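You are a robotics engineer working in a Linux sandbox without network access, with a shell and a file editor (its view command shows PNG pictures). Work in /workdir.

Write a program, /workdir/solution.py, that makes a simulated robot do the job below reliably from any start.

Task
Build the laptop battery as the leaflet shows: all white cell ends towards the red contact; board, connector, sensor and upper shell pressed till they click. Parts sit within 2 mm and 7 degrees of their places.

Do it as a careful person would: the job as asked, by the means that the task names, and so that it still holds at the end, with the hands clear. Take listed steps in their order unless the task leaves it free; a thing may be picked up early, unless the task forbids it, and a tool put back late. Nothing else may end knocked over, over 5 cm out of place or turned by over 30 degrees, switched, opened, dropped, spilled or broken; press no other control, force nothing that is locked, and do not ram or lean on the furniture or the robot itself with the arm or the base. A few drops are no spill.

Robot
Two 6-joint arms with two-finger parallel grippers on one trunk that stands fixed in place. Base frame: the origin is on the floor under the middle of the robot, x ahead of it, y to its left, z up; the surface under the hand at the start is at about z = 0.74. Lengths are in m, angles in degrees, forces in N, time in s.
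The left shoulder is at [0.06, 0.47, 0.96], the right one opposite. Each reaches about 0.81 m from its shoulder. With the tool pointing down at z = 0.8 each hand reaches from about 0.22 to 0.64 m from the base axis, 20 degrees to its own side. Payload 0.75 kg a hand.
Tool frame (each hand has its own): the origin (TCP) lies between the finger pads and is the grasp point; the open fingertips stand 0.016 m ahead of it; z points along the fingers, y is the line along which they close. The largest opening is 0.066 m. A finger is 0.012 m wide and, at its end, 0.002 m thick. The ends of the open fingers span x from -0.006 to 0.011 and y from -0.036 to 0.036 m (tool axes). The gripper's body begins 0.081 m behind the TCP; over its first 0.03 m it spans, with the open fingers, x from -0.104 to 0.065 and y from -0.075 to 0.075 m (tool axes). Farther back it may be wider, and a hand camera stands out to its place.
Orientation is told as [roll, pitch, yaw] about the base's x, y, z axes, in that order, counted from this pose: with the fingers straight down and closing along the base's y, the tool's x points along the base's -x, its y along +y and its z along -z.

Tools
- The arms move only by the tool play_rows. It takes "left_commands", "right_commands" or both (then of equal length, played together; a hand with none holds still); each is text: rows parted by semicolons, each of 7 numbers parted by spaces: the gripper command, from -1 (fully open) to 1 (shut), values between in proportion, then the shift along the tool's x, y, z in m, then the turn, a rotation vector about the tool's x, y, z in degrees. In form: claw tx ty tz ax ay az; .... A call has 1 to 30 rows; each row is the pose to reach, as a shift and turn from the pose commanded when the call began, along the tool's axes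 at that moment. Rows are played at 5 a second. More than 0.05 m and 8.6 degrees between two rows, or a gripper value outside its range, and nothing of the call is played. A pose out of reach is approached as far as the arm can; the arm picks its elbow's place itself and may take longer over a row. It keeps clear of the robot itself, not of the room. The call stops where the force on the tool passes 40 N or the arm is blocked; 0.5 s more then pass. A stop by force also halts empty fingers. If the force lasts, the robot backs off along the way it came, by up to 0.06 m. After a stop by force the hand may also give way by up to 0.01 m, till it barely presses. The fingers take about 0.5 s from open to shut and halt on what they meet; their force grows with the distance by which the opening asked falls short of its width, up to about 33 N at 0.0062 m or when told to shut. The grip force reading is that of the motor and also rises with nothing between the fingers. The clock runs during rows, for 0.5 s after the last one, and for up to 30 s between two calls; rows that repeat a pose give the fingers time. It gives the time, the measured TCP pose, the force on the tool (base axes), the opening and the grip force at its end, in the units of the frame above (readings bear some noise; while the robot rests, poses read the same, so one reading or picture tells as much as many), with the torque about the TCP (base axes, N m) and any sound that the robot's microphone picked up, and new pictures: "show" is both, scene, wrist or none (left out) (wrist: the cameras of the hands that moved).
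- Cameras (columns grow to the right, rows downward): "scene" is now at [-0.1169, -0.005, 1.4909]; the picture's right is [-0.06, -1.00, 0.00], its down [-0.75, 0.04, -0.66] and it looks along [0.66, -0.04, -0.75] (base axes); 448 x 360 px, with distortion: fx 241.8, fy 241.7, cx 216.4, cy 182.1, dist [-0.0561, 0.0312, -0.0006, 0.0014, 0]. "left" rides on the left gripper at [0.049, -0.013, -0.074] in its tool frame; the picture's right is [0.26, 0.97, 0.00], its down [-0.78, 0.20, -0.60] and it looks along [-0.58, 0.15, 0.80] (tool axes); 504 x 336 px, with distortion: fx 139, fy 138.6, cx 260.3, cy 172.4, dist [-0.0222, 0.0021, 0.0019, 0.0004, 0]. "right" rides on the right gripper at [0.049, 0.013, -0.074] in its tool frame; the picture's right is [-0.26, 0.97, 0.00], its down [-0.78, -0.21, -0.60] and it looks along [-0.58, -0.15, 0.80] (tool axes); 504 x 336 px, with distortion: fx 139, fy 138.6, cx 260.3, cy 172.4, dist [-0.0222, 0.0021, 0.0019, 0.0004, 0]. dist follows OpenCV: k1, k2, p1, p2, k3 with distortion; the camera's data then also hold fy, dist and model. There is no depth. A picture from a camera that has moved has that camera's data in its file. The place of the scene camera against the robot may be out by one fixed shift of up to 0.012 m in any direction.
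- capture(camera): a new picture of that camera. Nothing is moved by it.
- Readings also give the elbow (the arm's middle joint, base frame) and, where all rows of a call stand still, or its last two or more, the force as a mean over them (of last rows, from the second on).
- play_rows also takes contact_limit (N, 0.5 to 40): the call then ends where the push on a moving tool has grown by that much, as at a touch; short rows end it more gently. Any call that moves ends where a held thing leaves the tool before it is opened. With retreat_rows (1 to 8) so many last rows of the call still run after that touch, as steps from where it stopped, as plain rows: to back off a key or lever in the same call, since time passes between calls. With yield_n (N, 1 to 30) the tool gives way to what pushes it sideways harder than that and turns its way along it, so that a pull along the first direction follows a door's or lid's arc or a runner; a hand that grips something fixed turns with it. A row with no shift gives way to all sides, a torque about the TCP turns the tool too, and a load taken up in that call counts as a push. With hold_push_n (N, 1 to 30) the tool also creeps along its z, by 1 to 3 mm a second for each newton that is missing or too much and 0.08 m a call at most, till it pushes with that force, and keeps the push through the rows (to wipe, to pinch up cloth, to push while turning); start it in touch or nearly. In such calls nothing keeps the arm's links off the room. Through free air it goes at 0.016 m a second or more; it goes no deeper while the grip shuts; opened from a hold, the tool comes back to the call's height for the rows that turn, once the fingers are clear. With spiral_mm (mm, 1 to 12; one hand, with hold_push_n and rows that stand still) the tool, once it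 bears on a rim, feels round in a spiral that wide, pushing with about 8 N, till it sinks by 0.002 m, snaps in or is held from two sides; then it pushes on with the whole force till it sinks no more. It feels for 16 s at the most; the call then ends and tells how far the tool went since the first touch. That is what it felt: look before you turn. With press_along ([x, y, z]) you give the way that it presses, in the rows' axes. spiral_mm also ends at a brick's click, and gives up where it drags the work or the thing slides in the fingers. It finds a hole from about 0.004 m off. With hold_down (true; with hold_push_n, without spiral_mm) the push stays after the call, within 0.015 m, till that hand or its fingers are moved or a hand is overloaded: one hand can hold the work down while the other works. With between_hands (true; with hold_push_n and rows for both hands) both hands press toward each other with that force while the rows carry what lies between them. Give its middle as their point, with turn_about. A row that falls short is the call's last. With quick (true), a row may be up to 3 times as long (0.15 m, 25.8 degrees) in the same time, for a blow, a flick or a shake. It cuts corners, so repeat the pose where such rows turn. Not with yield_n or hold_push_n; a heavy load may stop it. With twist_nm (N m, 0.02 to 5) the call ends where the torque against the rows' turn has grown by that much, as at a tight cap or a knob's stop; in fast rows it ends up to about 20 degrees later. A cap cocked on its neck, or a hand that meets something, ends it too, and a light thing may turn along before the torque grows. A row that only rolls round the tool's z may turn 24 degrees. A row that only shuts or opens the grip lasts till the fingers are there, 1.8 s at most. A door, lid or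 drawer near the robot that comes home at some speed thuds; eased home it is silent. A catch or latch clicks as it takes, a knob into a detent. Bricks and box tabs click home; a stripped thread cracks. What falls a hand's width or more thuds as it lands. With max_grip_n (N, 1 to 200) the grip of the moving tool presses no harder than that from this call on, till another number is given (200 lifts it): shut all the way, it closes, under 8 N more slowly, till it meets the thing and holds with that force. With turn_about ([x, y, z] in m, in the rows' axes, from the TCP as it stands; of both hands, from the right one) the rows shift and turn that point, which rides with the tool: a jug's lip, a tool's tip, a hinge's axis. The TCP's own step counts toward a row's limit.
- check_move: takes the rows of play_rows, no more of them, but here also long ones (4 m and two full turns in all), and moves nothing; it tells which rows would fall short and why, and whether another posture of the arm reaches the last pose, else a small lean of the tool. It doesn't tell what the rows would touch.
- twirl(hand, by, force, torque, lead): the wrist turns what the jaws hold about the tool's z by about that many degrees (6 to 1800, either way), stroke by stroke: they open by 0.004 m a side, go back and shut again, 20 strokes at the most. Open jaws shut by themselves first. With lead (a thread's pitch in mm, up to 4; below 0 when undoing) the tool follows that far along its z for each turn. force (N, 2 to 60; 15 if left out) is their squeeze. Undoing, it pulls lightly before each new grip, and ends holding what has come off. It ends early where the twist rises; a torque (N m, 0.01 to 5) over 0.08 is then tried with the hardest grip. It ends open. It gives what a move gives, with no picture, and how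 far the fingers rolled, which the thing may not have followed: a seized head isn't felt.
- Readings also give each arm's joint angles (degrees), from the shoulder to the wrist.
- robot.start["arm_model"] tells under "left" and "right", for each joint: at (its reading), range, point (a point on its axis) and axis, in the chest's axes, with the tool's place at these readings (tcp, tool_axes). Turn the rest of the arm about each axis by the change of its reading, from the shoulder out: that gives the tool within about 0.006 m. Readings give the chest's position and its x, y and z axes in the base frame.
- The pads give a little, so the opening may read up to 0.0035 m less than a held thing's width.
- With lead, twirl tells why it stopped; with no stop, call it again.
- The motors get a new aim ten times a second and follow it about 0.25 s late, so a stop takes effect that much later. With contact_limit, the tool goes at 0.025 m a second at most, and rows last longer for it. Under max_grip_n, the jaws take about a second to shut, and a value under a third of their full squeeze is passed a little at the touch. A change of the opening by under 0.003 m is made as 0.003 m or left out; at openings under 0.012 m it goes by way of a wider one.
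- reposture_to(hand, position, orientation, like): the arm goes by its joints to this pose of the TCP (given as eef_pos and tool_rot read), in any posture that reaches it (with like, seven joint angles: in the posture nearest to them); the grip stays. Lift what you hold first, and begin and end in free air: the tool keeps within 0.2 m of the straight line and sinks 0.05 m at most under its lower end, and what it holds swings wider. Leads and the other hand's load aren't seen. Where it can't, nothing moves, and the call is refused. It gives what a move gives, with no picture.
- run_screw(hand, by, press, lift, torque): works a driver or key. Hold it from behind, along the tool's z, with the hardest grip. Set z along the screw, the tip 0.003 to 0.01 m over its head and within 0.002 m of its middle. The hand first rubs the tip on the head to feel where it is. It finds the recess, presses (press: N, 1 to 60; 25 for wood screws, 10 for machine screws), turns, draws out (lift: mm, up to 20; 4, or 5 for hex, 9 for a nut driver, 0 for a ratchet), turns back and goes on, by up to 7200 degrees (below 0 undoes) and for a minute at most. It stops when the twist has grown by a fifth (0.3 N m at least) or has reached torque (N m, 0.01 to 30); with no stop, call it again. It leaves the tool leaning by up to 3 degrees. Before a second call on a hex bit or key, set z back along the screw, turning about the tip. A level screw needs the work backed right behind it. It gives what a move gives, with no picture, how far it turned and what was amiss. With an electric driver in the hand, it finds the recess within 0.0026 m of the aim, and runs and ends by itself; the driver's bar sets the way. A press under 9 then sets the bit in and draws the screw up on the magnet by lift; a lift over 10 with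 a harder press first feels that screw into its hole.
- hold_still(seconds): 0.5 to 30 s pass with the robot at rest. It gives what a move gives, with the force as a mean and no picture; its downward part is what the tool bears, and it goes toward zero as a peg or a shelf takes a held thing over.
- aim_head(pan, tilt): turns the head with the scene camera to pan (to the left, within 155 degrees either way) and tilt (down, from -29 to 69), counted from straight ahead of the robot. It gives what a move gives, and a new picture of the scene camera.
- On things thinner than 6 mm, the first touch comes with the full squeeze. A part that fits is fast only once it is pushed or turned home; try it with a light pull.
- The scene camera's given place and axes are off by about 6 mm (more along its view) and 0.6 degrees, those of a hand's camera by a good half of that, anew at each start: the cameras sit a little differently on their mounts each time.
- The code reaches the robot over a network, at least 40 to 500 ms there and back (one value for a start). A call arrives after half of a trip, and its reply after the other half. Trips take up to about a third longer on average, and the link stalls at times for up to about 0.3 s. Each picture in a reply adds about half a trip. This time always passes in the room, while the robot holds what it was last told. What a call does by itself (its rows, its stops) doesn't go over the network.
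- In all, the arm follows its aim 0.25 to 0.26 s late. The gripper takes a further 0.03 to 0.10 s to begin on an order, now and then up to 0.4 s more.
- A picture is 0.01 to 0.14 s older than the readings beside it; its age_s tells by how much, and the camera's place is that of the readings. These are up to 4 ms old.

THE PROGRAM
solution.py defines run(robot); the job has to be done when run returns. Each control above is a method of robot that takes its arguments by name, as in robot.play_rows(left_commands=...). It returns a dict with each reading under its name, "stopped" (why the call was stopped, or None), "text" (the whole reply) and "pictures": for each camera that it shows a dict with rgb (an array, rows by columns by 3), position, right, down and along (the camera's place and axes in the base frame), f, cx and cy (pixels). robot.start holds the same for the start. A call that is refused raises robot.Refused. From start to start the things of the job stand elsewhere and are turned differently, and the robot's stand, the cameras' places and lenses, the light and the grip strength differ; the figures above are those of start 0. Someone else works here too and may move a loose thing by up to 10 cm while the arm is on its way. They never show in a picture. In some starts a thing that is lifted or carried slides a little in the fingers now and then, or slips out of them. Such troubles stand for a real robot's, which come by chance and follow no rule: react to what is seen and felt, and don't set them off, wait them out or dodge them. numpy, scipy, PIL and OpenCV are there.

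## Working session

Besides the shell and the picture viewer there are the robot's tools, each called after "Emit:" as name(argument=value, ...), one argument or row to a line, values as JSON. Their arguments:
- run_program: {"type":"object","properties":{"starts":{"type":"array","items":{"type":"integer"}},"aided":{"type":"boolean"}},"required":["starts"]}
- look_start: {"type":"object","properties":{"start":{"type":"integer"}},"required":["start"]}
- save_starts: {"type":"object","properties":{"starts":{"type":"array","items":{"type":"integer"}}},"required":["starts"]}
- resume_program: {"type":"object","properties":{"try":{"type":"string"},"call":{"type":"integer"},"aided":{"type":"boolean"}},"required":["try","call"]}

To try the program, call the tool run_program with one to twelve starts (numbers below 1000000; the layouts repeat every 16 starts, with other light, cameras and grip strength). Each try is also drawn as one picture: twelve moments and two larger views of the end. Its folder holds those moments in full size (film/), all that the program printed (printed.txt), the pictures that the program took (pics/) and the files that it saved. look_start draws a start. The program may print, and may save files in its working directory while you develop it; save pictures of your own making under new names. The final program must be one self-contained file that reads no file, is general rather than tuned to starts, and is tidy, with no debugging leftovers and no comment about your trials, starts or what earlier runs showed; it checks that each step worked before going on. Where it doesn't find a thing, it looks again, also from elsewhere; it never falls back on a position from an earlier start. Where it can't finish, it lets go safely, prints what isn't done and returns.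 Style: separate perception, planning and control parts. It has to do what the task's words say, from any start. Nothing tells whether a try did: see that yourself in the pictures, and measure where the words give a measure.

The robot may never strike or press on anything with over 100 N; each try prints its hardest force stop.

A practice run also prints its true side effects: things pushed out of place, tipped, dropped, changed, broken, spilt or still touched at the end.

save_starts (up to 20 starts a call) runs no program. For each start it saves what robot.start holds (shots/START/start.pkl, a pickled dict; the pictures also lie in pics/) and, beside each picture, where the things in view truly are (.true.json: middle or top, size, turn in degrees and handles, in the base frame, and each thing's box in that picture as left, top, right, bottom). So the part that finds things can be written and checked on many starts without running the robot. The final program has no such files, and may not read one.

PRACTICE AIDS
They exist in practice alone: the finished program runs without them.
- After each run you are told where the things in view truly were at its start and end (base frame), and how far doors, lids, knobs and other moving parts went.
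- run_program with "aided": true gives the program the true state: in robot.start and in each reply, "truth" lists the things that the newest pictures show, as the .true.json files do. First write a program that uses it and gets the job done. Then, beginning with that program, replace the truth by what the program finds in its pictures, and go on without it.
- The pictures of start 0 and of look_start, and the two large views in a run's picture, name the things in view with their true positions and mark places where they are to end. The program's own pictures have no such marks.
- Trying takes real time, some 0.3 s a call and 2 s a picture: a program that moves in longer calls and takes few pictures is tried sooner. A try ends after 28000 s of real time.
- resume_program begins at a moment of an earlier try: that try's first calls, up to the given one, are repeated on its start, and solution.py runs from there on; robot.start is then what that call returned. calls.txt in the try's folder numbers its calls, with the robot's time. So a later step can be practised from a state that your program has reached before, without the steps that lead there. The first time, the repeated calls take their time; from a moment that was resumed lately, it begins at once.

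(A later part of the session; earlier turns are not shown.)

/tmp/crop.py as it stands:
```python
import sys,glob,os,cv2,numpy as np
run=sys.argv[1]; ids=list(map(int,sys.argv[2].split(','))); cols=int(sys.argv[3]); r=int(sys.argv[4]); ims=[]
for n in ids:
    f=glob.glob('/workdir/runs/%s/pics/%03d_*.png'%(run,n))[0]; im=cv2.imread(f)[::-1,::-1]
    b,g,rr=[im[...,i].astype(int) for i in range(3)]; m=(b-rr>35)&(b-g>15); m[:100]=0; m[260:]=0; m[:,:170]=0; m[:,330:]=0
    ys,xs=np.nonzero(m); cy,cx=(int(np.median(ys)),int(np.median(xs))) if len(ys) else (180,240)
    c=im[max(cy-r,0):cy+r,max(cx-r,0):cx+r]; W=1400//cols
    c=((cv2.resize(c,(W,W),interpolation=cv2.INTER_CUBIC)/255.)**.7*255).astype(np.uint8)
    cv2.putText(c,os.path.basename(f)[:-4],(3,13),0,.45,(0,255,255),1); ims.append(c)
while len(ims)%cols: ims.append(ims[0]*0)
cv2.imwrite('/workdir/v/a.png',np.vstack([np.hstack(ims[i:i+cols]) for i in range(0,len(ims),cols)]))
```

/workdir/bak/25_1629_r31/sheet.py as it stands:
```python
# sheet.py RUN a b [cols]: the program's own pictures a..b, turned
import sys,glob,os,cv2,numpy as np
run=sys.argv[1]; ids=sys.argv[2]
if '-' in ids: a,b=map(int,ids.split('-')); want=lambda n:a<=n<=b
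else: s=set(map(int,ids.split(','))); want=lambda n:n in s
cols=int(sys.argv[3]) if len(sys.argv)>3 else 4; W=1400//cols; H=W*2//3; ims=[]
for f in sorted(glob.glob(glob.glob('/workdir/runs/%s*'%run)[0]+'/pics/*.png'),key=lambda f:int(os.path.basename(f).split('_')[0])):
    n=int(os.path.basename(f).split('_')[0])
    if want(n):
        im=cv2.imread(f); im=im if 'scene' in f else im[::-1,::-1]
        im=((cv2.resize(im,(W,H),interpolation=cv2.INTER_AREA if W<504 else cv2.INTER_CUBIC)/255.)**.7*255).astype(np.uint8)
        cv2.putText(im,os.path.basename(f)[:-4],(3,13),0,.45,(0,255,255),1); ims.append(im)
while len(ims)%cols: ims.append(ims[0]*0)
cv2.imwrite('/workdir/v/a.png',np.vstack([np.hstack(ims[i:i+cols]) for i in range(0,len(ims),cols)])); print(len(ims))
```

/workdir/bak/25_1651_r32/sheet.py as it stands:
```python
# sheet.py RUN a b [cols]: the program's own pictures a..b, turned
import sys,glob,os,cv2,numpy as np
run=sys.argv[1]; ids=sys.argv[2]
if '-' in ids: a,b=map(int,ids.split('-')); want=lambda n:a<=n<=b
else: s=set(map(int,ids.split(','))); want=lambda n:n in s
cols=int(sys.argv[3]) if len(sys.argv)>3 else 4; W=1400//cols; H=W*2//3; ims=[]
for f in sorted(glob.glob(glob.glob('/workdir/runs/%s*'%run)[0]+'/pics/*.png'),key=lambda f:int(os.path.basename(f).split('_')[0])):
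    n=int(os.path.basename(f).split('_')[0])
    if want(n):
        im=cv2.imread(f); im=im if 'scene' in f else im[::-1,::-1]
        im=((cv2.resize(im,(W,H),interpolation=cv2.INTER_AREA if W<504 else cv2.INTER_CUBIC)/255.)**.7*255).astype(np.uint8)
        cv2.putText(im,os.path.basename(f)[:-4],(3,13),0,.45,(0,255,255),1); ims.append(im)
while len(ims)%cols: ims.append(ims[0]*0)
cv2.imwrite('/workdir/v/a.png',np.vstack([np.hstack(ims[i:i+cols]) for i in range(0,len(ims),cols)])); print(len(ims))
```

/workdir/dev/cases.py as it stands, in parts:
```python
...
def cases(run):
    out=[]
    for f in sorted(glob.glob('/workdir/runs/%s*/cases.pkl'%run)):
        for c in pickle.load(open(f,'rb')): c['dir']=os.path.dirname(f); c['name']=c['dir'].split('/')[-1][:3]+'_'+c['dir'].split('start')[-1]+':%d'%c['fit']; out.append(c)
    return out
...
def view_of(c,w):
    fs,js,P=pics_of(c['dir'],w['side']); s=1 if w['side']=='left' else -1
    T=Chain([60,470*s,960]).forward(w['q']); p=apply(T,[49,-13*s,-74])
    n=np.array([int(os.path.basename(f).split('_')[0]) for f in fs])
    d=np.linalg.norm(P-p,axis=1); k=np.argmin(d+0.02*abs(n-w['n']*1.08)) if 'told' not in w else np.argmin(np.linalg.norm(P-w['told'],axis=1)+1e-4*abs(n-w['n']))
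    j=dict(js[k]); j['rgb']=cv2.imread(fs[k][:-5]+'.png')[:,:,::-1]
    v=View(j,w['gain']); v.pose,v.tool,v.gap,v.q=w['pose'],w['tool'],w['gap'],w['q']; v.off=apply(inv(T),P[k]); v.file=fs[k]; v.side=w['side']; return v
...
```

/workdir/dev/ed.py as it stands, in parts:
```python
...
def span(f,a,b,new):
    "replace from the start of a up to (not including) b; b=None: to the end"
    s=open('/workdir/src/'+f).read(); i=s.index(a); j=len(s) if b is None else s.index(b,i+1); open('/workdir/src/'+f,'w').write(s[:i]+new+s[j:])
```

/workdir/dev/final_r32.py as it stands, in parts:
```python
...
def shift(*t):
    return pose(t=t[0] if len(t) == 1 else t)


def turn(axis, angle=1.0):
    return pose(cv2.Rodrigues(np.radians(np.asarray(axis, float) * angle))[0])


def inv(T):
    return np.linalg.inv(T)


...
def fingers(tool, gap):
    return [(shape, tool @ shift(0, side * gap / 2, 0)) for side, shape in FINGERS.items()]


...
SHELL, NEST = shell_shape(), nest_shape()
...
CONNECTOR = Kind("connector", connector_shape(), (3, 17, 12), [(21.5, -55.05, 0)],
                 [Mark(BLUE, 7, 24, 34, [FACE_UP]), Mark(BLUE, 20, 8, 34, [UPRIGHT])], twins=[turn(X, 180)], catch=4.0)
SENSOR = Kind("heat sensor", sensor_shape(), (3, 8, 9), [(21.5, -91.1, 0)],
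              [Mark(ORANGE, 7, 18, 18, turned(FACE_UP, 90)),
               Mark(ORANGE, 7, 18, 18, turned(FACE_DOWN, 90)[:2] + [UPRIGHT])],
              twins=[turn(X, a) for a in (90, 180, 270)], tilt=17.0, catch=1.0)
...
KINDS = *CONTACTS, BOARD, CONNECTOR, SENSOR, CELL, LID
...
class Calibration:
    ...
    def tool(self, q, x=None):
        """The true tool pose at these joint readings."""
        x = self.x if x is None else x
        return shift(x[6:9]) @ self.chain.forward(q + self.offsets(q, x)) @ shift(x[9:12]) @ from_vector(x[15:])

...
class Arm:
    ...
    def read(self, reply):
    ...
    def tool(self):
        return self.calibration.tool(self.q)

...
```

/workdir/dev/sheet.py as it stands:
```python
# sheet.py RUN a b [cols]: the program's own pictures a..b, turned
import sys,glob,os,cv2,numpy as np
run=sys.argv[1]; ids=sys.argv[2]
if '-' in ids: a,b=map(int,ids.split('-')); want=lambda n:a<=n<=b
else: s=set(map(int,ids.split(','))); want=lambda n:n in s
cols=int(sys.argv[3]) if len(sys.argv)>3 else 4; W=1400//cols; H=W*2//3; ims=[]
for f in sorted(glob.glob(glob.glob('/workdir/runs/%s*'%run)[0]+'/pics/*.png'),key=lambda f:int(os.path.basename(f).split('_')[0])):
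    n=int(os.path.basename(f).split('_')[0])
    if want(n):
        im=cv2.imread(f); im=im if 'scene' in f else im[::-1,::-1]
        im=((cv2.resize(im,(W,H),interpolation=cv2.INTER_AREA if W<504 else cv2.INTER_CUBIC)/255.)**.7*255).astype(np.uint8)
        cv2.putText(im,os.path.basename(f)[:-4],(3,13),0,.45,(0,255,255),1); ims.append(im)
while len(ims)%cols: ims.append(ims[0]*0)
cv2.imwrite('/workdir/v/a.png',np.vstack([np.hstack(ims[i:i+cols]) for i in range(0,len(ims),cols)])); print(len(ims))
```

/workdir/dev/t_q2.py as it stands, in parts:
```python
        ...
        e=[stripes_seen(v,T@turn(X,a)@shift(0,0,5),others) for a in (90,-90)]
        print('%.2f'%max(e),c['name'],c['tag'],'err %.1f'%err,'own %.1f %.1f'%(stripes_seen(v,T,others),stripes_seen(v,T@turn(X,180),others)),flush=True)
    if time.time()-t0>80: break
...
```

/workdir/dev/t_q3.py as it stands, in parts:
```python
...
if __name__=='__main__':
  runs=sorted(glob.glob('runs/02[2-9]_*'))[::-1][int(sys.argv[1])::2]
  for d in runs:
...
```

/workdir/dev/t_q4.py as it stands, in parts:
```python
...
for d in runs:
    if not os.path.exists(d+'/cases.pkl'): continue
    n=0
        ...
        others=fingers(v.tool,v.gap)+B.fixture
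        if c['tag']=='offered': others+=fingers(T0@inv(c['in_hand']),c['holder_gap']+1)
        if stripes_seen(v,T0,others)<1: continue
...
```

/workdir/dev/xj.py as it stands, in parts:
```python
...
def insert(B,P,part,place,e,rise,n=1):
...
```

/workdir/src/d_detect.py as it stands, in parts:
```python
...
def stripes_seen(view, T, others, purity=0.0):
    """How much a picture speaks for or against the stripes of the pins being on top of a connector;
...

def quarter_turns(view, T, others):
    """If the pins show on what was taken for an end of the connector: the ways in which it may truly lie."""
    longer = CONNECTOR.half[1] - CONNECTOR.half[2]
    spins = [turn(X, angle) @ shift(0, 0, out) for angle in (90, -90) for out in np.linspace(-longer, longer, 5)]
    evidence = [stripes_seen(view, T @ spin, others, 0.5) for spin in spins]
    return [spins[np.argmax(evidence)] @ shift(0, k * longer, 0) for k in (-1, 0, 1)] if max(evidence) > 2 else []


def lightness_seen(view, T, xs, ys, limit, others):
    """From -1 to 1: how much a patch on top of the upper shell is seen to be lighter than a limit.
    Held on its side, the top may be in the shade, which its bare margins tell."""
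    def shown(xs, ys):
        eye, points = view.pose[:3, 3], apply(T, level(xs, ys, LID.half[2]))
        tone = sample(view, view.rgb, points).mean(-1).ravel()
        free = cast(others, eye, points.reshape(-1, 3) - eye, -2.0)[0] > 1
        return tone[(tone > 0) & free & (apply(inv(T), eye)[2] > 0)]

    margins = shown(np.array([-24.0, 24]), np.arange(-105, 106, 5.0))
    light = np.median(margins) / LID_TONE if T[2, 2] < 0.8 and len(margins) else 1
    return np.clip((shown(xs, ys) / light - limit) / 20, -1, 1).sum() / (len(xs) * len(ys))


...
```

```bash
cd /workdir; python3 - <<'E'
import sys; sys.path.insert(0,'dev'); from ed import *
span('d_detect.py','def quarter_turns(','def lightness_seen(','''def quarter_turns(view, T, others):
    """If the pins show on what was taken for an end of the connector: the ways in which it may truly lie."""
    ways = (CONNECTOR.half[1] - CONNECTOR.half[2]) * np.array([-1, 0, 1])
    spins = [turn(X, angle) @ shift(0, along, out) for angle in (90, -90) for along in ways for out in ways]
    return [spin for spin in spins if stripes_seen(view, T @ spin, others, 0.5) > 2]


''')
E
(dev/py dev/t_q4.py 0 > /tmp/q0.txt 2>&1 &); dev/py dev/t_q4.py 1 > /tmp/q1.txt 2>&1; sleep 4; cat /tmp/q0.txt /tmp/q1.txt | awk '{printf "%s | ", $0; if (NR%2==0) print ""}' | head -70
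cat > dev/t_q5.py <<'E'
from lib import *
from cases import *
K=KINDS.index(CONNECTOR); t0=time.time(); n=0; cpu=0
runs=sorted(glob.glob('runs/0[12][0-9]_*'))[::-1][int(sys.argv[1])::2]
for d in runs:
    if not os.path.exists(d+'/cases.pkl'): continue
    for c in cases(os.path.basename(d)):
        if c['kind']!=K or not c['true']: continue
        try: v=view_of(c,c['views'][-1])
        except Exception: continue
        T=c['T']; n+=1
        others=fingers(v.tool,v.gap)+[(KINDS[k].shape,T) for k,T in c['others']]+[(SHELL,c['shell']),(NEST,c['shell'])]
        if c['tag']=='offered': others+=fingers(T@inv(c['in_hand']),c['holder_gap']+1)
        t=time.process_time(); s=quarter_turns(v,T,others); cpu+=time.process_time()-t
        if s: print('ALARM',c['name'],c['tag'],len(s),'err %.1f'%np.linalg.norm(c['T'][:3,3]-c['true']['at']),'own %.1f'%stripes_seen(v,T,others),'twins',len(c['twins']),flush=True)
    if time.time()-t0>100: break
print('done',d,n,'cpu %.3f'%(cpu/n))
E
(dev/py dev/t_q5.py 0 > /tmp/r0.txt 2>&1 &); dev/py dev/t_q5.py 1 > /tmp/r1.txt 2>&1; sleep 4; cat /tmp/r0.txt /tmp/r1.txt | head -60
```

```text
029_235:161 held wrong 6.0 91 -> 0.8 1 | 029_235:163 held wrong 5.8 91 -> 0.9 1 | 
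029_235:165 held wrong 5.3 90 -> 1.9 1 | 029_211:185 offered wrong 4.1 92 -> 6.9 2 | 
029_211:186 offered wrong 6.0 90 -> 7.7 1 | 029_211:189 held wrong 6.7 90 -> 0.2 1 | 
029_196:142 lying wrong 6.6 90 -> 0.2 0 | 029_196:143 lying wrong 6.7 90 -> 0.1 1 | 
029_196:156 offered wrong 2.9 89 -> 5.7 2 | 029_192:143 lying wrong 6.9 91 -> 0.0 0 | 
029_192:144 lying wrong 6.9 91 -> 0.1 0 | 029_192:153 offered wrong 2.9 91 -> 4.9 1 | 
029_189:127 offered wrong 1.5 88 -> 4.4 2 | 029_189:128 offered wrong 1.5 87 -> 0.5 3 | 
029_189:129 held wrong 4.7 88 -> 0.5 0 | 029_186:166 lying wrong 6.8 90 -> 0.6 0 | 
029_186:167 lying wrong 6.8 90 -> 0.1 0 | 029_186:196 lying wrong 4.4 88 -> 2.8 3 | 
028_219:149 offered wrong 3.5 90 -> 3.2 1 | 028_219:150 offered wrong 3.4 88 -> 1.6 2 | 
028_219:151 held wrong 2.2 89 -> 1.2 2 | 028_202:137 lying wrong 6.7 90 -> 0.3 0 | 
028_202:138 lying wrong 6.8 90 -> 0.5 0 | 028_202:145 offered wrong 2.4 91 -> 4.1 2 | 
028_185:133 offered wrong 3.5 90 -> 7.5 1 | 028_185:134 offered wrong 2.9 90 -> 5.6 1 | 
028_185:135 held wrong 3.4 94 -> 3.7 95 | 028_182:130 lying wrong 6.6 90 -> 0.0 0 | 
028_182:131 lying wrong 6.6 90 -> 0.0 0 | 028_182:144 offered wrong 5.2 93 -> 1.5 2 | 
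028_177:133 lying wrong 6.9 90 -> 0.1 0 | 028_177:134 lying wrong 7.0 90 -> 0.1 0 | 
028_177:141 offered wrong 4.6 91 -> 2.6 1 | 027_203:144 lying wrong 6.7 90 -> 0.1 0 | 
027_203:145 lying wrong 6.7 89 -> 0.3 1 | 027_203:152 offered wrong 3.4 88 -> 3.4 87 | 
027_180:141 lying wrong 6.8 90 -> 0.1 0 | 027_180:142 lying wrong 6.8 90 -> 0.2 1 | 
027_180:153 offered wrong 2.7 91 -> 0.6 1 | 027_173:117 offered wrong 2.4 92 -> 5.8 2 | 
027_173:118 offered wrong 1.7 93 -> 2.1 3 | 027_173:119 held wrong 4.9 93 -> 1.5 2 | 
027_170:142 lying wrong 6.9 90 -> 0.1 0 | 027_170:143 lying wrong 6.9 90 -> 0.2 1 | 
027_170:150 offered wrong 3.6 88 -> 3.5 88 | 027_168:126 offered wrong 3.9 91 -> 3.3 1 | 
027_168:127 held wrong 4.2 90 -> 1.6 1 | 029_226:107 lying wrong 6.8 90 -> 0.0 0 | 
029_226:108 lying wrong 6.8 90 -> 0.3 0 | 029_226:123 held wrong 5.0 93 -> 3.5 1 | 
029_197:128 lying wrong 5.3 91 -> 0.8 1 | 029_197:136 lying wrong 5.0 90 -> 0.0 0 | 
029_197:137 lying wrong 7.0 90 -> 0.5 0 | 029_193:170 lying wrong 6.8 90 -> 0.3 0 | 
029_193:171 lying wrong 6.8 90 -> 0.2 0 | 029_193:180 offered wrong 5.0 90 -> 3.3 1 | 
029_191:134 offered wrong 4.4 89 -> 4.5 1 | 029_191:135 offered wrong 4.2 91 -> 6.4 1 | 
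029_191:136 held wrong 2.6 93 -> 3.1 3 | 029_188:131 offered wrong 4.4 90 -> 7.4 1 | 
029_188:132 offered wrong 0.8 88 -> 0.3 2 | 029_188:133 held wrong 3.9 90 -> 0.3 1 | 
029_184:151 held wrong 5.4 86 -> 0.5 1 | 029_184:153 held wrong 5.7 89 -> 0.4 1 | 
029_184:155 held wrong 5.7 88 -> 2.0 4 | 028_210:105 lying wrong 7.0 90 -> 0.1 0 | 
028_210:106 lying wrong 7.0 90 -> 0.3 1 | 028_210:107 lying wrong 6.8 90 -> 0.1 0 | 
028_195:166 held wrong 1.2 93 -> 3.7 3 | 028_195:168 held wrong 5.4 90 -> 2.2 1 | 
028_195:170 held wrong 5.9 90 -> 2.5 0 | 028_183:133 lying wrong 6.6 89 -> 0.2 1 | 
028_183:134 lying wrong 6.6 89 -> 0.1 1 | 028_183:139 held wrong 7.2 91 -> 0.4 1 | 
028_176:117 lying wrong 6.9 90 -> 0.0 0 | 028_176:118 lying wrong 6.9 90 -> 0.1 0 | 
028_176:125 offered wrong 3.5 90 -> 6.9 0 | 028_174:134 lying wrong 6.6 90 -> 0.3 0 | 
028_174:135 lying wrong 6.6 90 -> 0.4 1 | 028_174:138 lying wrong 7.1 91 -> 0.1 1 | 
027_194:121 lying wrong 7.0 90 -> 0.3 0 | 027_194:122 lying wrong 7.0 90 -> 0.3 0 | 
027_194:133 offered wrong 4.3 90 -> 1.7 1 | 027_179:144 lying wrong 6.9 90 -> 0.3 0 | 
027_179:145 lying wrong 6.9 90 -> 0.4 0 | 027_179:150 held wrong 6.8 90 -> 0.1 0 | 
027_172:126 lying wrong 5.4 91 -> 0.1 0 | 027_172:128 lying wrong 7.1 90 -> 0.3 0 | 
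027_172:129 held wrong 7.0 89 -> 0.2 1 | 027_169:131 offered wrong 2.4 91 -> 2.1 2 | 
027_169:135 held wrong 5.1 87 -> 1.0 2 | 027_169:137 held wrong 5.3 88 -> 0.5 1 | 
027_165:145 offered wrong 4.4 89 -> 0.5 2 | 027_165:146 offered wrong 7.2 92 -> 2.2 2 | 
027_165:147 held wrong 5.2 90 -> 1.7 1 | done runs/010_start8 1352 cpu 0.027
done runs/010_start0 1500 cpu 0.027
```

```bash
cd /workdir; dev/save r33; dev/final; python3 -c "import ast;ast.parse(open('solution.py').read())"; cp solution.py dev/final_r33.py; diff dev/final_r32.py dev/final_r33.py; python3 -m pyflakes solution.py 2>&1 | head
```

```text
lines 2891 longest 120 over 120: 0
734a735,755
> def stripes_seen(view, T, others, purity=0.0):
>     """How much a picture speaks for or against the stripes of the pins being on top of a connector;
>     nothing unless they make up that share of the pattern there."""
>     eye, along = view.pose[:3, 3], np.arange(-14, 14.1, 0.5)
>     points = apply(T, level(np.array([-1.0, 0, 1]), along, CONNECTOR.half[2]))
>     facing = T[:3, 2] @ unit(eye - points[1].mean(0))
>     pixels = view.project(points[1])
>     shown = view.inside(pixels) & (cast(others, eye, points[1] - eye)[0] > 1)
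>     period = PIN_PITCH * np.linalg.norm(np.diff(pixels, axis=0), axis=1).mean() / 0.5
>     if not (facing > 0.4 and shown.sum() > 24 and period > 3.8):
>         return 0.0
>     colours = np.log(sample(view, view.rgb, points).mean(0)[shown] + 12)
>     warmth = colours[:, 0] - colours[:, 2]
>     warmth -= np.polyval(np.polyfit(along[shown], warmth, 2), along[shown])
>     swing_seen = 2 * abs(warmth @ np.exp(2j * np.pi * along[shown] / PIN_PITCH)) / shown.sum()
>     if swing_seen ** 2 < 2 * purity * warmth.var():
>         return 0.0
>     share = swing_seen / (0.3 * np.exp(-16 / period ** 2))
>     return np.clip(3 * share - 1, -1, 1) * facing * shown.mean() * period
> 
> 
736,752c757,765
<     """How much a picture speaks for a connector's pins being on the side that its pose says:
<     their stripes are looked for on both sides."""
<     eye, along, total = view.pose[:3, 3], np.arange(-14, 14.1, 0.5), 0.0
<     for side in 1, -1:
<         points = apply(T, level(np.array([-1.0, 0, 1]), along, side * CONNECTOR.half[2]))
<         facing = side * T[:3, 2] @ unit(eye - points[1].mean(0))
<         pixels = view.project(points[1])
<         shown = view.inside(pixels) & (cast(others, eye, points[1] - eye)[0] > 1)
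<         period = PIN_PITCH * np.linalg.norm(np.diff(pixels, axis=0), axis=1).mean() / 0.5
<         if facing > 0.4 and shown.sum() > 24 and period > 3.8:
<             colours = np.log(sample(view, view.rgb, points).mean(0)[shown] + 12)
<             warmth = colours[:, 0] - colours[:, 2]
<             warmth -= np.polyval(np.polyfit(along[shown], warmth, 2), along[shown])
<             swing_seen = 2 * abs(warmth @ np.exp(2j * np.pi * along[shown] / PIN_PITCH)) / shown.sum()
<             share = swing_seen / (0.3 * np.exp(-16 / period ** 2))
<             total += side * np.clip(3 * share - 1, -1, 1) * facing * shown.mean() * period
<     return total
---
>     """How much a picture speaks for a connector's pins being on the side that its pose says, not the opposite one."""
>     return stripes_seen(view, T, others) - stripes_seen(view, T @ turn(X, 180), others)
> 
> 
> def quarter_turns(view, T, others):
>     """If the pins show on what was taken for an end of the connector: the ways in which it may truly lie."""
>     ways = (CONNECTOR.half[1] - CONNECTOR.half[2]) * np.array([-1, 0, 1])
>     spins = [turn(X, angle) @ shift(0, along, out) for angle in (90, -90) for along in ways for out in ways]
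>     return [spin for spin in spins if stripes_seen(view, T @ spin, others, 0.5) > 2]
1053,1054c1066,1068
< class Sighting(collections.namedtuple("Sighting", "kind pose share agreement twins evidence")):
<     """A fitted pose, how well tones and edges bear it out, and which other ways round the part may be."""
---
> class Sighting(collections.namedtuple("Sighting", "kind pose share agreement spin twins evidence")):
>     """A fitted pose, how well tones and edges bear it out, how the part is turned against what was thought,
>     and which other ways round it may be."""
1243,1245c1257,1266
<         fits = [fitted(UPRIGHT)]
<         fits += [fitted(twin, None if part.kind is CELL else fits[0][0].x) for twin in part.twins[1:]]
<         evidence = part.evidence + [evidence for _, _, evidence, _ in fits]
---
>         fits, twins, evidence = [fitted(UPRIGHT)], part.twins, part.evidence
>         if part.kind is CONNECTOR and len(twins) > 1:
>             body, *beside = bodies(fits[0][0].x, UPRIGHT)
>             spins = quarter_turns(views[-1], body[1], beside + self.around(views[-1], part) + self.fixture)
>             if spins:
>                 others = [fitted(spin) for spin in spins]
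>                 best = np.argmax([fit.agreement + share / 2 for fit, _, _, share in others])
>                 fits, twins, evidence = [others[best]], spins[best] @ twins, 0 * evidence
>         fits += [fitted(twin, None if part.kind is CELL else fits[0][0].x) for twin in twins[1:]]
>         evidence = evidence + [evidence for _, _, evidence, _ in fits]
1249,1250c1270,1271
<         twins = inv(part.twins[order[0]]) @ part.twins[order]
<         found = Sighting(part.kind, T, share, fit.agreement, twins, evidence[order])
---
>         spin = twins[order[0]]
>         found = Sighting(part.kind, T, share, fit.agreement, spin, inv(spin) @ twins[order], evidence[order])
1313c1334
<         part.in_hand = part.in_hand @ min(part.twins, key=lambda twin: distance(start @ twin, found.pose)[1])
---
>         part.in_hand = part.in_hand @ found.spin
2427a2449,2450
>         if distance(spot, part.pose)[1] > 60:
>             raise Trouble("the %s is not held as it seemed" % part.kind.name)
python3.13: No module named pyflakes
```

Emit:
run_program(
  starts=[245],
  aided=false,
)

```text
start 245: the program ran to its end; ended at 1049 s after 479 calls; force stops 0; side effects: none; picture: runs/034_start245/film.png
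truly, at the start (base frame, m): minus contact middle [0.361, -0.184, 0.755], turned -91.0 degrees; bridge contact middle [0.36, -0.232, 0.755], turned -91.0 degrees; bridge contact middle [0.427, -0.185, 0.755], turned -91.0 degrees; plus contact middle [0.426, -0.233, 0.755], turned -91.0 degrees; battery cell middle [0.462, 0.156, 0.749], turned 174.0 degrees; battery cell middle [0.303, 0.125, 0.749], turned -135.0 degrees; battery cell middle [0.638, 0.151, 0.749], turned -122.0 degrees; battery cell middle [0.468, 0.22, 0.755], turned -90.0 degrees; battery cell middle [0.324, 0.024, 0.749], turned 117.0 degrees; battery cell middle [0.658, 0.283, 0.749], turned 115.0 degrees; control board middle [0.344, -0.068, 0.743], turned 135.0 degrees; connector middle [0.322, -0.261, 0.748], turned 171.0 degrees; heat sensor middle [0.393, -0.142, 0.743], turned 67.0 degrees; upper battery shell middle [0.565, -0.016, 0.747], turned -74.0 degrees; contact rest middle [0.452, -0.209, 0.745], turned -91.0 degrees; lower battery shell middle [0.448, 0.01, 0.746], turned -90.0 degrees
truly, at the end (base frame, m): minus contact middle [0.444, 0.115, 0.751], turned 90.0 degrees; bridge contact middle [0.444, 0.045, 0.751], turned 90.0 degrees; plus contact middle [0.444, -0.095, 0.751], turned 90.0 degrees; battery cell middle [0.462, 0.156, 0.749], turned 174.0 degrees; battery cell middle [0.303, 0.125, 0.749], turned -135.0 degrees; battery cell middle [0.638, 0.151, 0.749], turned -122.0 degrees; battery cell middle [0.468, 0.22, 0.755], turned -90.0 degrees; battery cell middle [0.326, 0.025, 0.749], turned 118.0 degrees; battery cell middle [0.658, 0.283, 0.749], turned 115.0 degrees; control board middle [0.47, 0.061, 0.751], turned 90.0 degrees; connector middle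 [0.12, -0.12, 0.049], turned -71.0 degrees; heat sensor middle [0.393, -0.142, 0.743], turned 67.0 degrees; upper battery shell middle [0.565, -0.016, 0.747], turned -74.0 degrees; red lead middle [0.352, -0.335, 0.742]; yellow lead middle [0.352, -0.455, 0.742]; white tray middle [0.418, 0.4, 0.757], turned -90.0 degrees
Stopped: the connector could not be fitted.
Not done: connector, heat sensor, battery cell, battery cell, battery cell, battery cell, battery cell, battery cell, upper battery shell.
```

```bash
cd /workdir; ls runs/034_start245/pics | grep png | sort -n | tr '\n' ' ' | sed 's/.png//g' | cut -c500-2400; python3 dev/sheet.py 034_start245 280-420 6
```

```text
ht 225_right 227_right 233_right 237_right 244_right 248_right 257_right 260_right 261_right 270_right 275_right 277_right 278_right 285_right 286_right 289_left 290_left 299_left 301_left 302_left 312_left 323_left 331_right 338_right 342_right 360_right 364_right 371_right 373_right 375_left 376_left 387_right 393_right 397_left 398_left 399_left 402_right 403_right 406_right 409_scene 410_left 411_left 412_left 413_left 414_left 415_left 416_left 418_right 419_right 422_right 423_right 424_right 425_right 426_right 428_scene 429_left 430_left 432_left 433_left 434_left 435_left 436_left 438_right 439_right 442_right 443_right 444_right 445_right 446_right 448_scene 449_left 450_left 452_left 453_left 454_left 455_left 456_left 458_right 459_right 462_right 463_right 464_right 465_right 466_right 468_scene 469_left 470_left 472_left 473_left 474_left 475_left 476_left 478_right 479_right 481_right 483_right 484_right 485_right 486_right 488_scene 489_left 490_left 491_left 492_left 493_left 494_left 495_left 497_right 498_right 500_right 502_right 504_right 505_right 506_right 508_scene 509_left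 510_left 512_left 513_left 514_left 515_left 516_left 518_right 520_right 521_right 523_right 524_right 525_right 527_right 529_scene 
36
```

View /workdir/v/a.png

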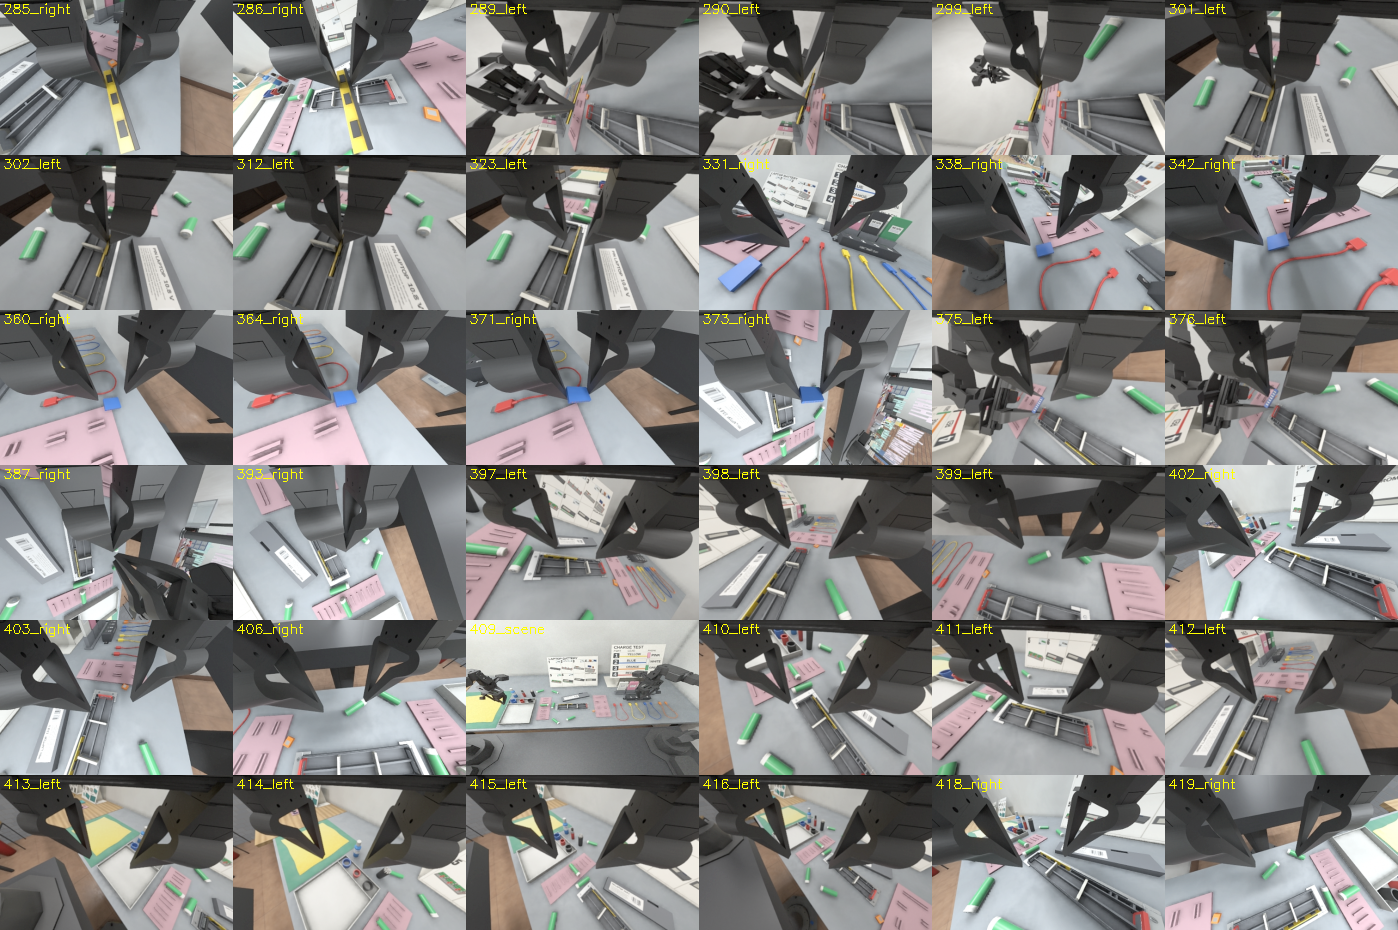

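```bash
cd /workdir; python3 /tmp/crop.py 034_start245 364,371,373,375,376,387 3 70; sed -n 300,345p runs/034_start245/calls.txt | awk '{printf "%s:%s:%s ", $1,$2,$4}'; sed -n 84,140p src/f_plan.py
```

```text
300:563.3:play_rows 301:564.3:play_rows 302:565.5:play_rows 303:567.2:play_rows 304:568.2:play_rows 305:569.6:play_rows 306:570.7:play_rows 307:571.7:play_rows 308:572.7:play_rows 309:579.1:play_rows 310:580.8:play_rows 311:582.6:play_rows 312:587.8:play_rows 313:590.0:play_rows 314:591.1:play_rows 315:592.1:play_rows 316:593.1:play_rows 317:594.1:play_rows 318:595.1:play_rows 319:596.3:play_rows 320:597.8:play_rows 321:598.9:play_rows 322:599.9:play_rows 323:601.1:play_rows 324:602.8:play_rows 325:604.2:play_rows 326:605.2:play_rows 327:606.2:play_rows 328:607.2:play_rows 329:609.0:play_rows 330:610.6:play_rows 331:614.4:play_rows 332:619.2:play_rows 333:620.8:play_rows 334:622.6:play_rows 335:624.2:play_rows 336:625.2:play_rows 337:626.2:play_rows 338:627.2:play_rows 339:628.6:play_rows 340:629.6:play_rows 341:631.4:play_rows 342:633.2:play_rows 343:635.3:play_rows 344:636.1:reposture_to 345:637.9:play_rows 
    def __init__(self, kind):
        half, found = kind.half, []
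        for close, entry, side in itertools.product(range(3), range(3), (-1, 1)):
            if close == entry or half[close] > 29:
                continue
            if kind in (CELL, LID) and (close, entry) != (0, 2) or kind is CELL and side < 0:
                continue
            along = 3 - close - entry
            last = half[along] - (8.5 if kind is CELL else 5)
            offsets = np.linspace(-last, last, 2 * int(last / 12) + 3)
            if kind is BOARD and close == 0:
                offsets = CHIPS if entry == 2 else ()
            across, normal = np.eye(3)[close], side * np.eye(3)[entry]
            for lean, offset, flip in itertools.product(range(-40, 41, 10), offsets, (-1, 1)):
                corner = 5 * abs(np.sin(np.radians(lean)))
                depth = min({CELL: 12.0, LID: 9.0}.get(kind, 7.0), 2 * half[entry] - corner)
                ahead = apply(turn(across, lean), -normal)
                tip = normal * (half[entry] - depth) + offset * np.eye(3)[along]
                axes = np.c_[np.cross(flip * across, ahead), flip * across, ahead]
                cost = (lean / (35 if half[entry] > 4 else 25)) ** 2 + 2 * (offset / (half[along] + 15)) ** 2
                found.append((pose(axes, tip) @ inv(TIP), 2 * half[close], cost))
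        self.tools, self.widths, self.costs = map(np.array, zip(*found))
        self.spun = kind.alike[:, None] @ self.tools
        edges = [turn(X, angle) for angle in (90, 180, 270)]
        self.sides = kind.alike if kind is CELL else [UPRIGHT, FACE_UP, FACE_DOWN, *edges]

    def side_for(self, tool):
        """How a part comes to lie when it is set down by a hand that holds it so."""
        return min(self.sides, key=lambda side: (side @ tool)[2, 2])

    def passing(self, tool, width, spare=0.0):
        """For each grasp: the cost of taking the part over with it from a hand that holds it so,
        and the tool pose for that. Plans for later keep some room to spare."""
        spun = self.spun[::1 + len(self.spun) // 20]
        apart = np.degrees(np.arccos((spun[..., :3, 2] @ tool[:3, 2]).clip(-1, 1)))
        able = (apart > 65) & (apart < 135) & (np.linalg.norm((spun @ TIP - tool @ TIP)[..., :3, 3], axis=-1) > 5)
        room = np.zeros(able.shape)
        room[able] = hands_apart(tool, width, spun[able], np.broadcast_to(self.widths, able.shape)[able], spare)
        room /= np.where(np.abs(spun[..., :3, 1] @ tool[:3, 1]) > 0.8, 4, 1)
        cost = np.where(room > 1, 2 / room.clip(1, 6) + ((apart - 95) / 50) ** 2, np.inf)
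        return cost.min(0), spun[cost.argmin(0), np.arange(len(self.tools))]

    def cost_like(self, tool):
        return self.costs[np.linalg.norm((self.spun - tool)[..., :3, :] / (1, 1, 1, 30), axis=(2, 3)).min(0).argmin()]

    @functools.lru_cache(maxsize=None)
    def passing_from(self, index):
        return self.passing(self.tools[index], self.widths[index], 2.5)


GRASPS = {kind: Grasps(kind) for kind in KINDS}


class Entry:
    """The way of a part into its seat with one end, the toe, ahead of the other, the heel.
    deep: how high the toe is as it slides. low, slant: its height and the share of the tilt as the heel goes in.
```

View /workdir/v/a.png

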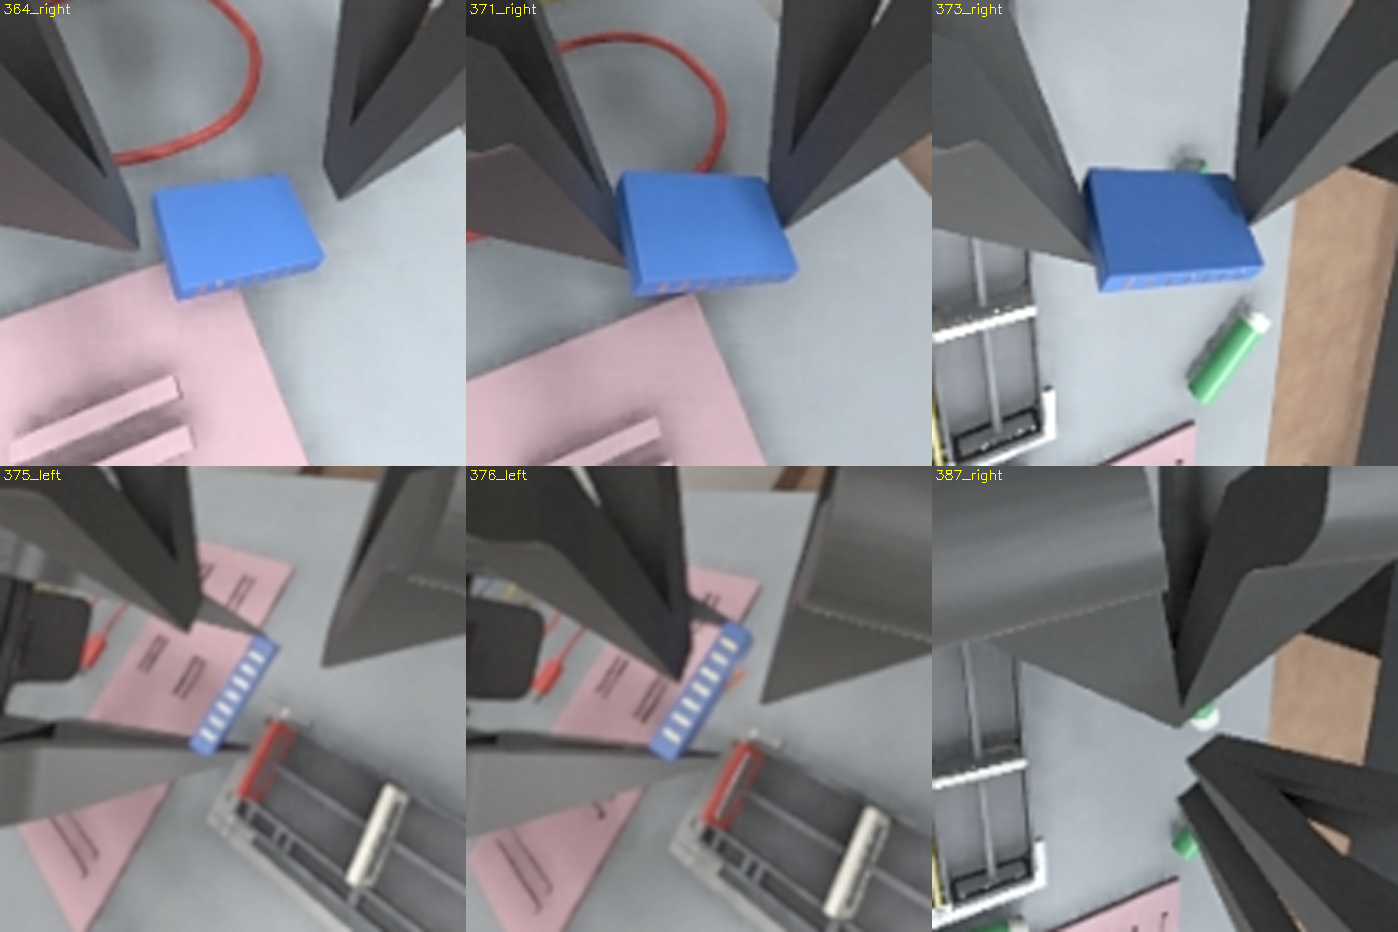

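```bash
cd /workdir; cat > dev/t_tilt.py <<'E'
from lib import *
from cases import *
import re
for d in sorted(glob.glob('runs/02[2-9]_*')):
    if not os.path.exists(d+'/cases.pkl'): continue
    C=cases(os.path.basename(d))
    for kind in (CONNECTOR,SENSOR):
        cs=[c for c in C if c['kind']==KINDS.index(kind) and c['true']]
        for a,b in zip(cs,cs[1:]):
            if a['tag']=='lying' and b['tag']=='held':
                tt=abs(a['true']['tilt']-90)
                if not 4<tt<50: continue
                T=a['T']; ft=np.degrees(np.arccos(abs(T[2,0]))); tool=b['views'][-1]['tool']
                print(a['name'],kind.name[:4],'true tilt %2d fit %2.0f (x %3.0f y %3.0f)'%(tt,ft,57*T[2,2],57*T[2,1]),'err %.1f'%np.linalg.norm(T[:3,3]-a['true']['at']),'| gap %.0f'%b['holder_gap'],'closing slope %3.0f'%(57*tool[2,1]),'held true %2d fit %2.0f'%(abs(b['true']['tilt']-90),np.degrees(np.arccos(abs(b['T'][2,0])))),'err %.1f'%np.linalg.norm(b['T'][:3,3]-b['true']['at']))
E
timeout 100 dev/py dev/t_tilt.py
```

```text
023_124:118 conn true tilt  8 fit 11 (x   9 y  -6) err 0.8 | gap 33 closing slope   6 held true  8 fit 10 err 0.6
023_125:92 conn true tilt 11 fit 12 (x  -9 y  -6) err 2.5 | gap 23 closing slope  -9 held true 13 fit 10 err 2.5
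024_140:179 conn true tilt  8 fit  9 (x   7 y  -5) err 0.6 | gap 33 closing slope  -5 held true  8 fit 10 err 0.7
024_141:113 conn true tilt 12 fit 12 (x  -9 y  -8) err 2.9 | gap 23 closing slope  -9 held true  7 fit 12 err 3.0
026_156:123 conn true tilt  8 fit  8 (x   6 y  -4) err 1.0 | gap 33 closing slope  -5 held true  8 fit 10 err 0.9
026_157:110 conn true tilt 11 fit  7 (x   2 y  -7) err 4.1 | gap 23 closing slope   3 held true  9 fit  7 err 3.8
027_172:128 conn true tilt  8 fit 11 (x   9 y  -6) err 1.0 | gap 33 closing slope   6 held true  8 fit 11 err 0.9
027_173:110 conn true tilt 11 fit  7 (x   1 y  -7) err 3.5 | gap 23 closing slope   1 held true 10 fit  7 err 3.5
029_189:120 conn true tilt 11 fit 11 (x  -9 y  -7) err 2.8 | gap 23 closing slope  -9 held true  8 fit 10 err 2.2
```

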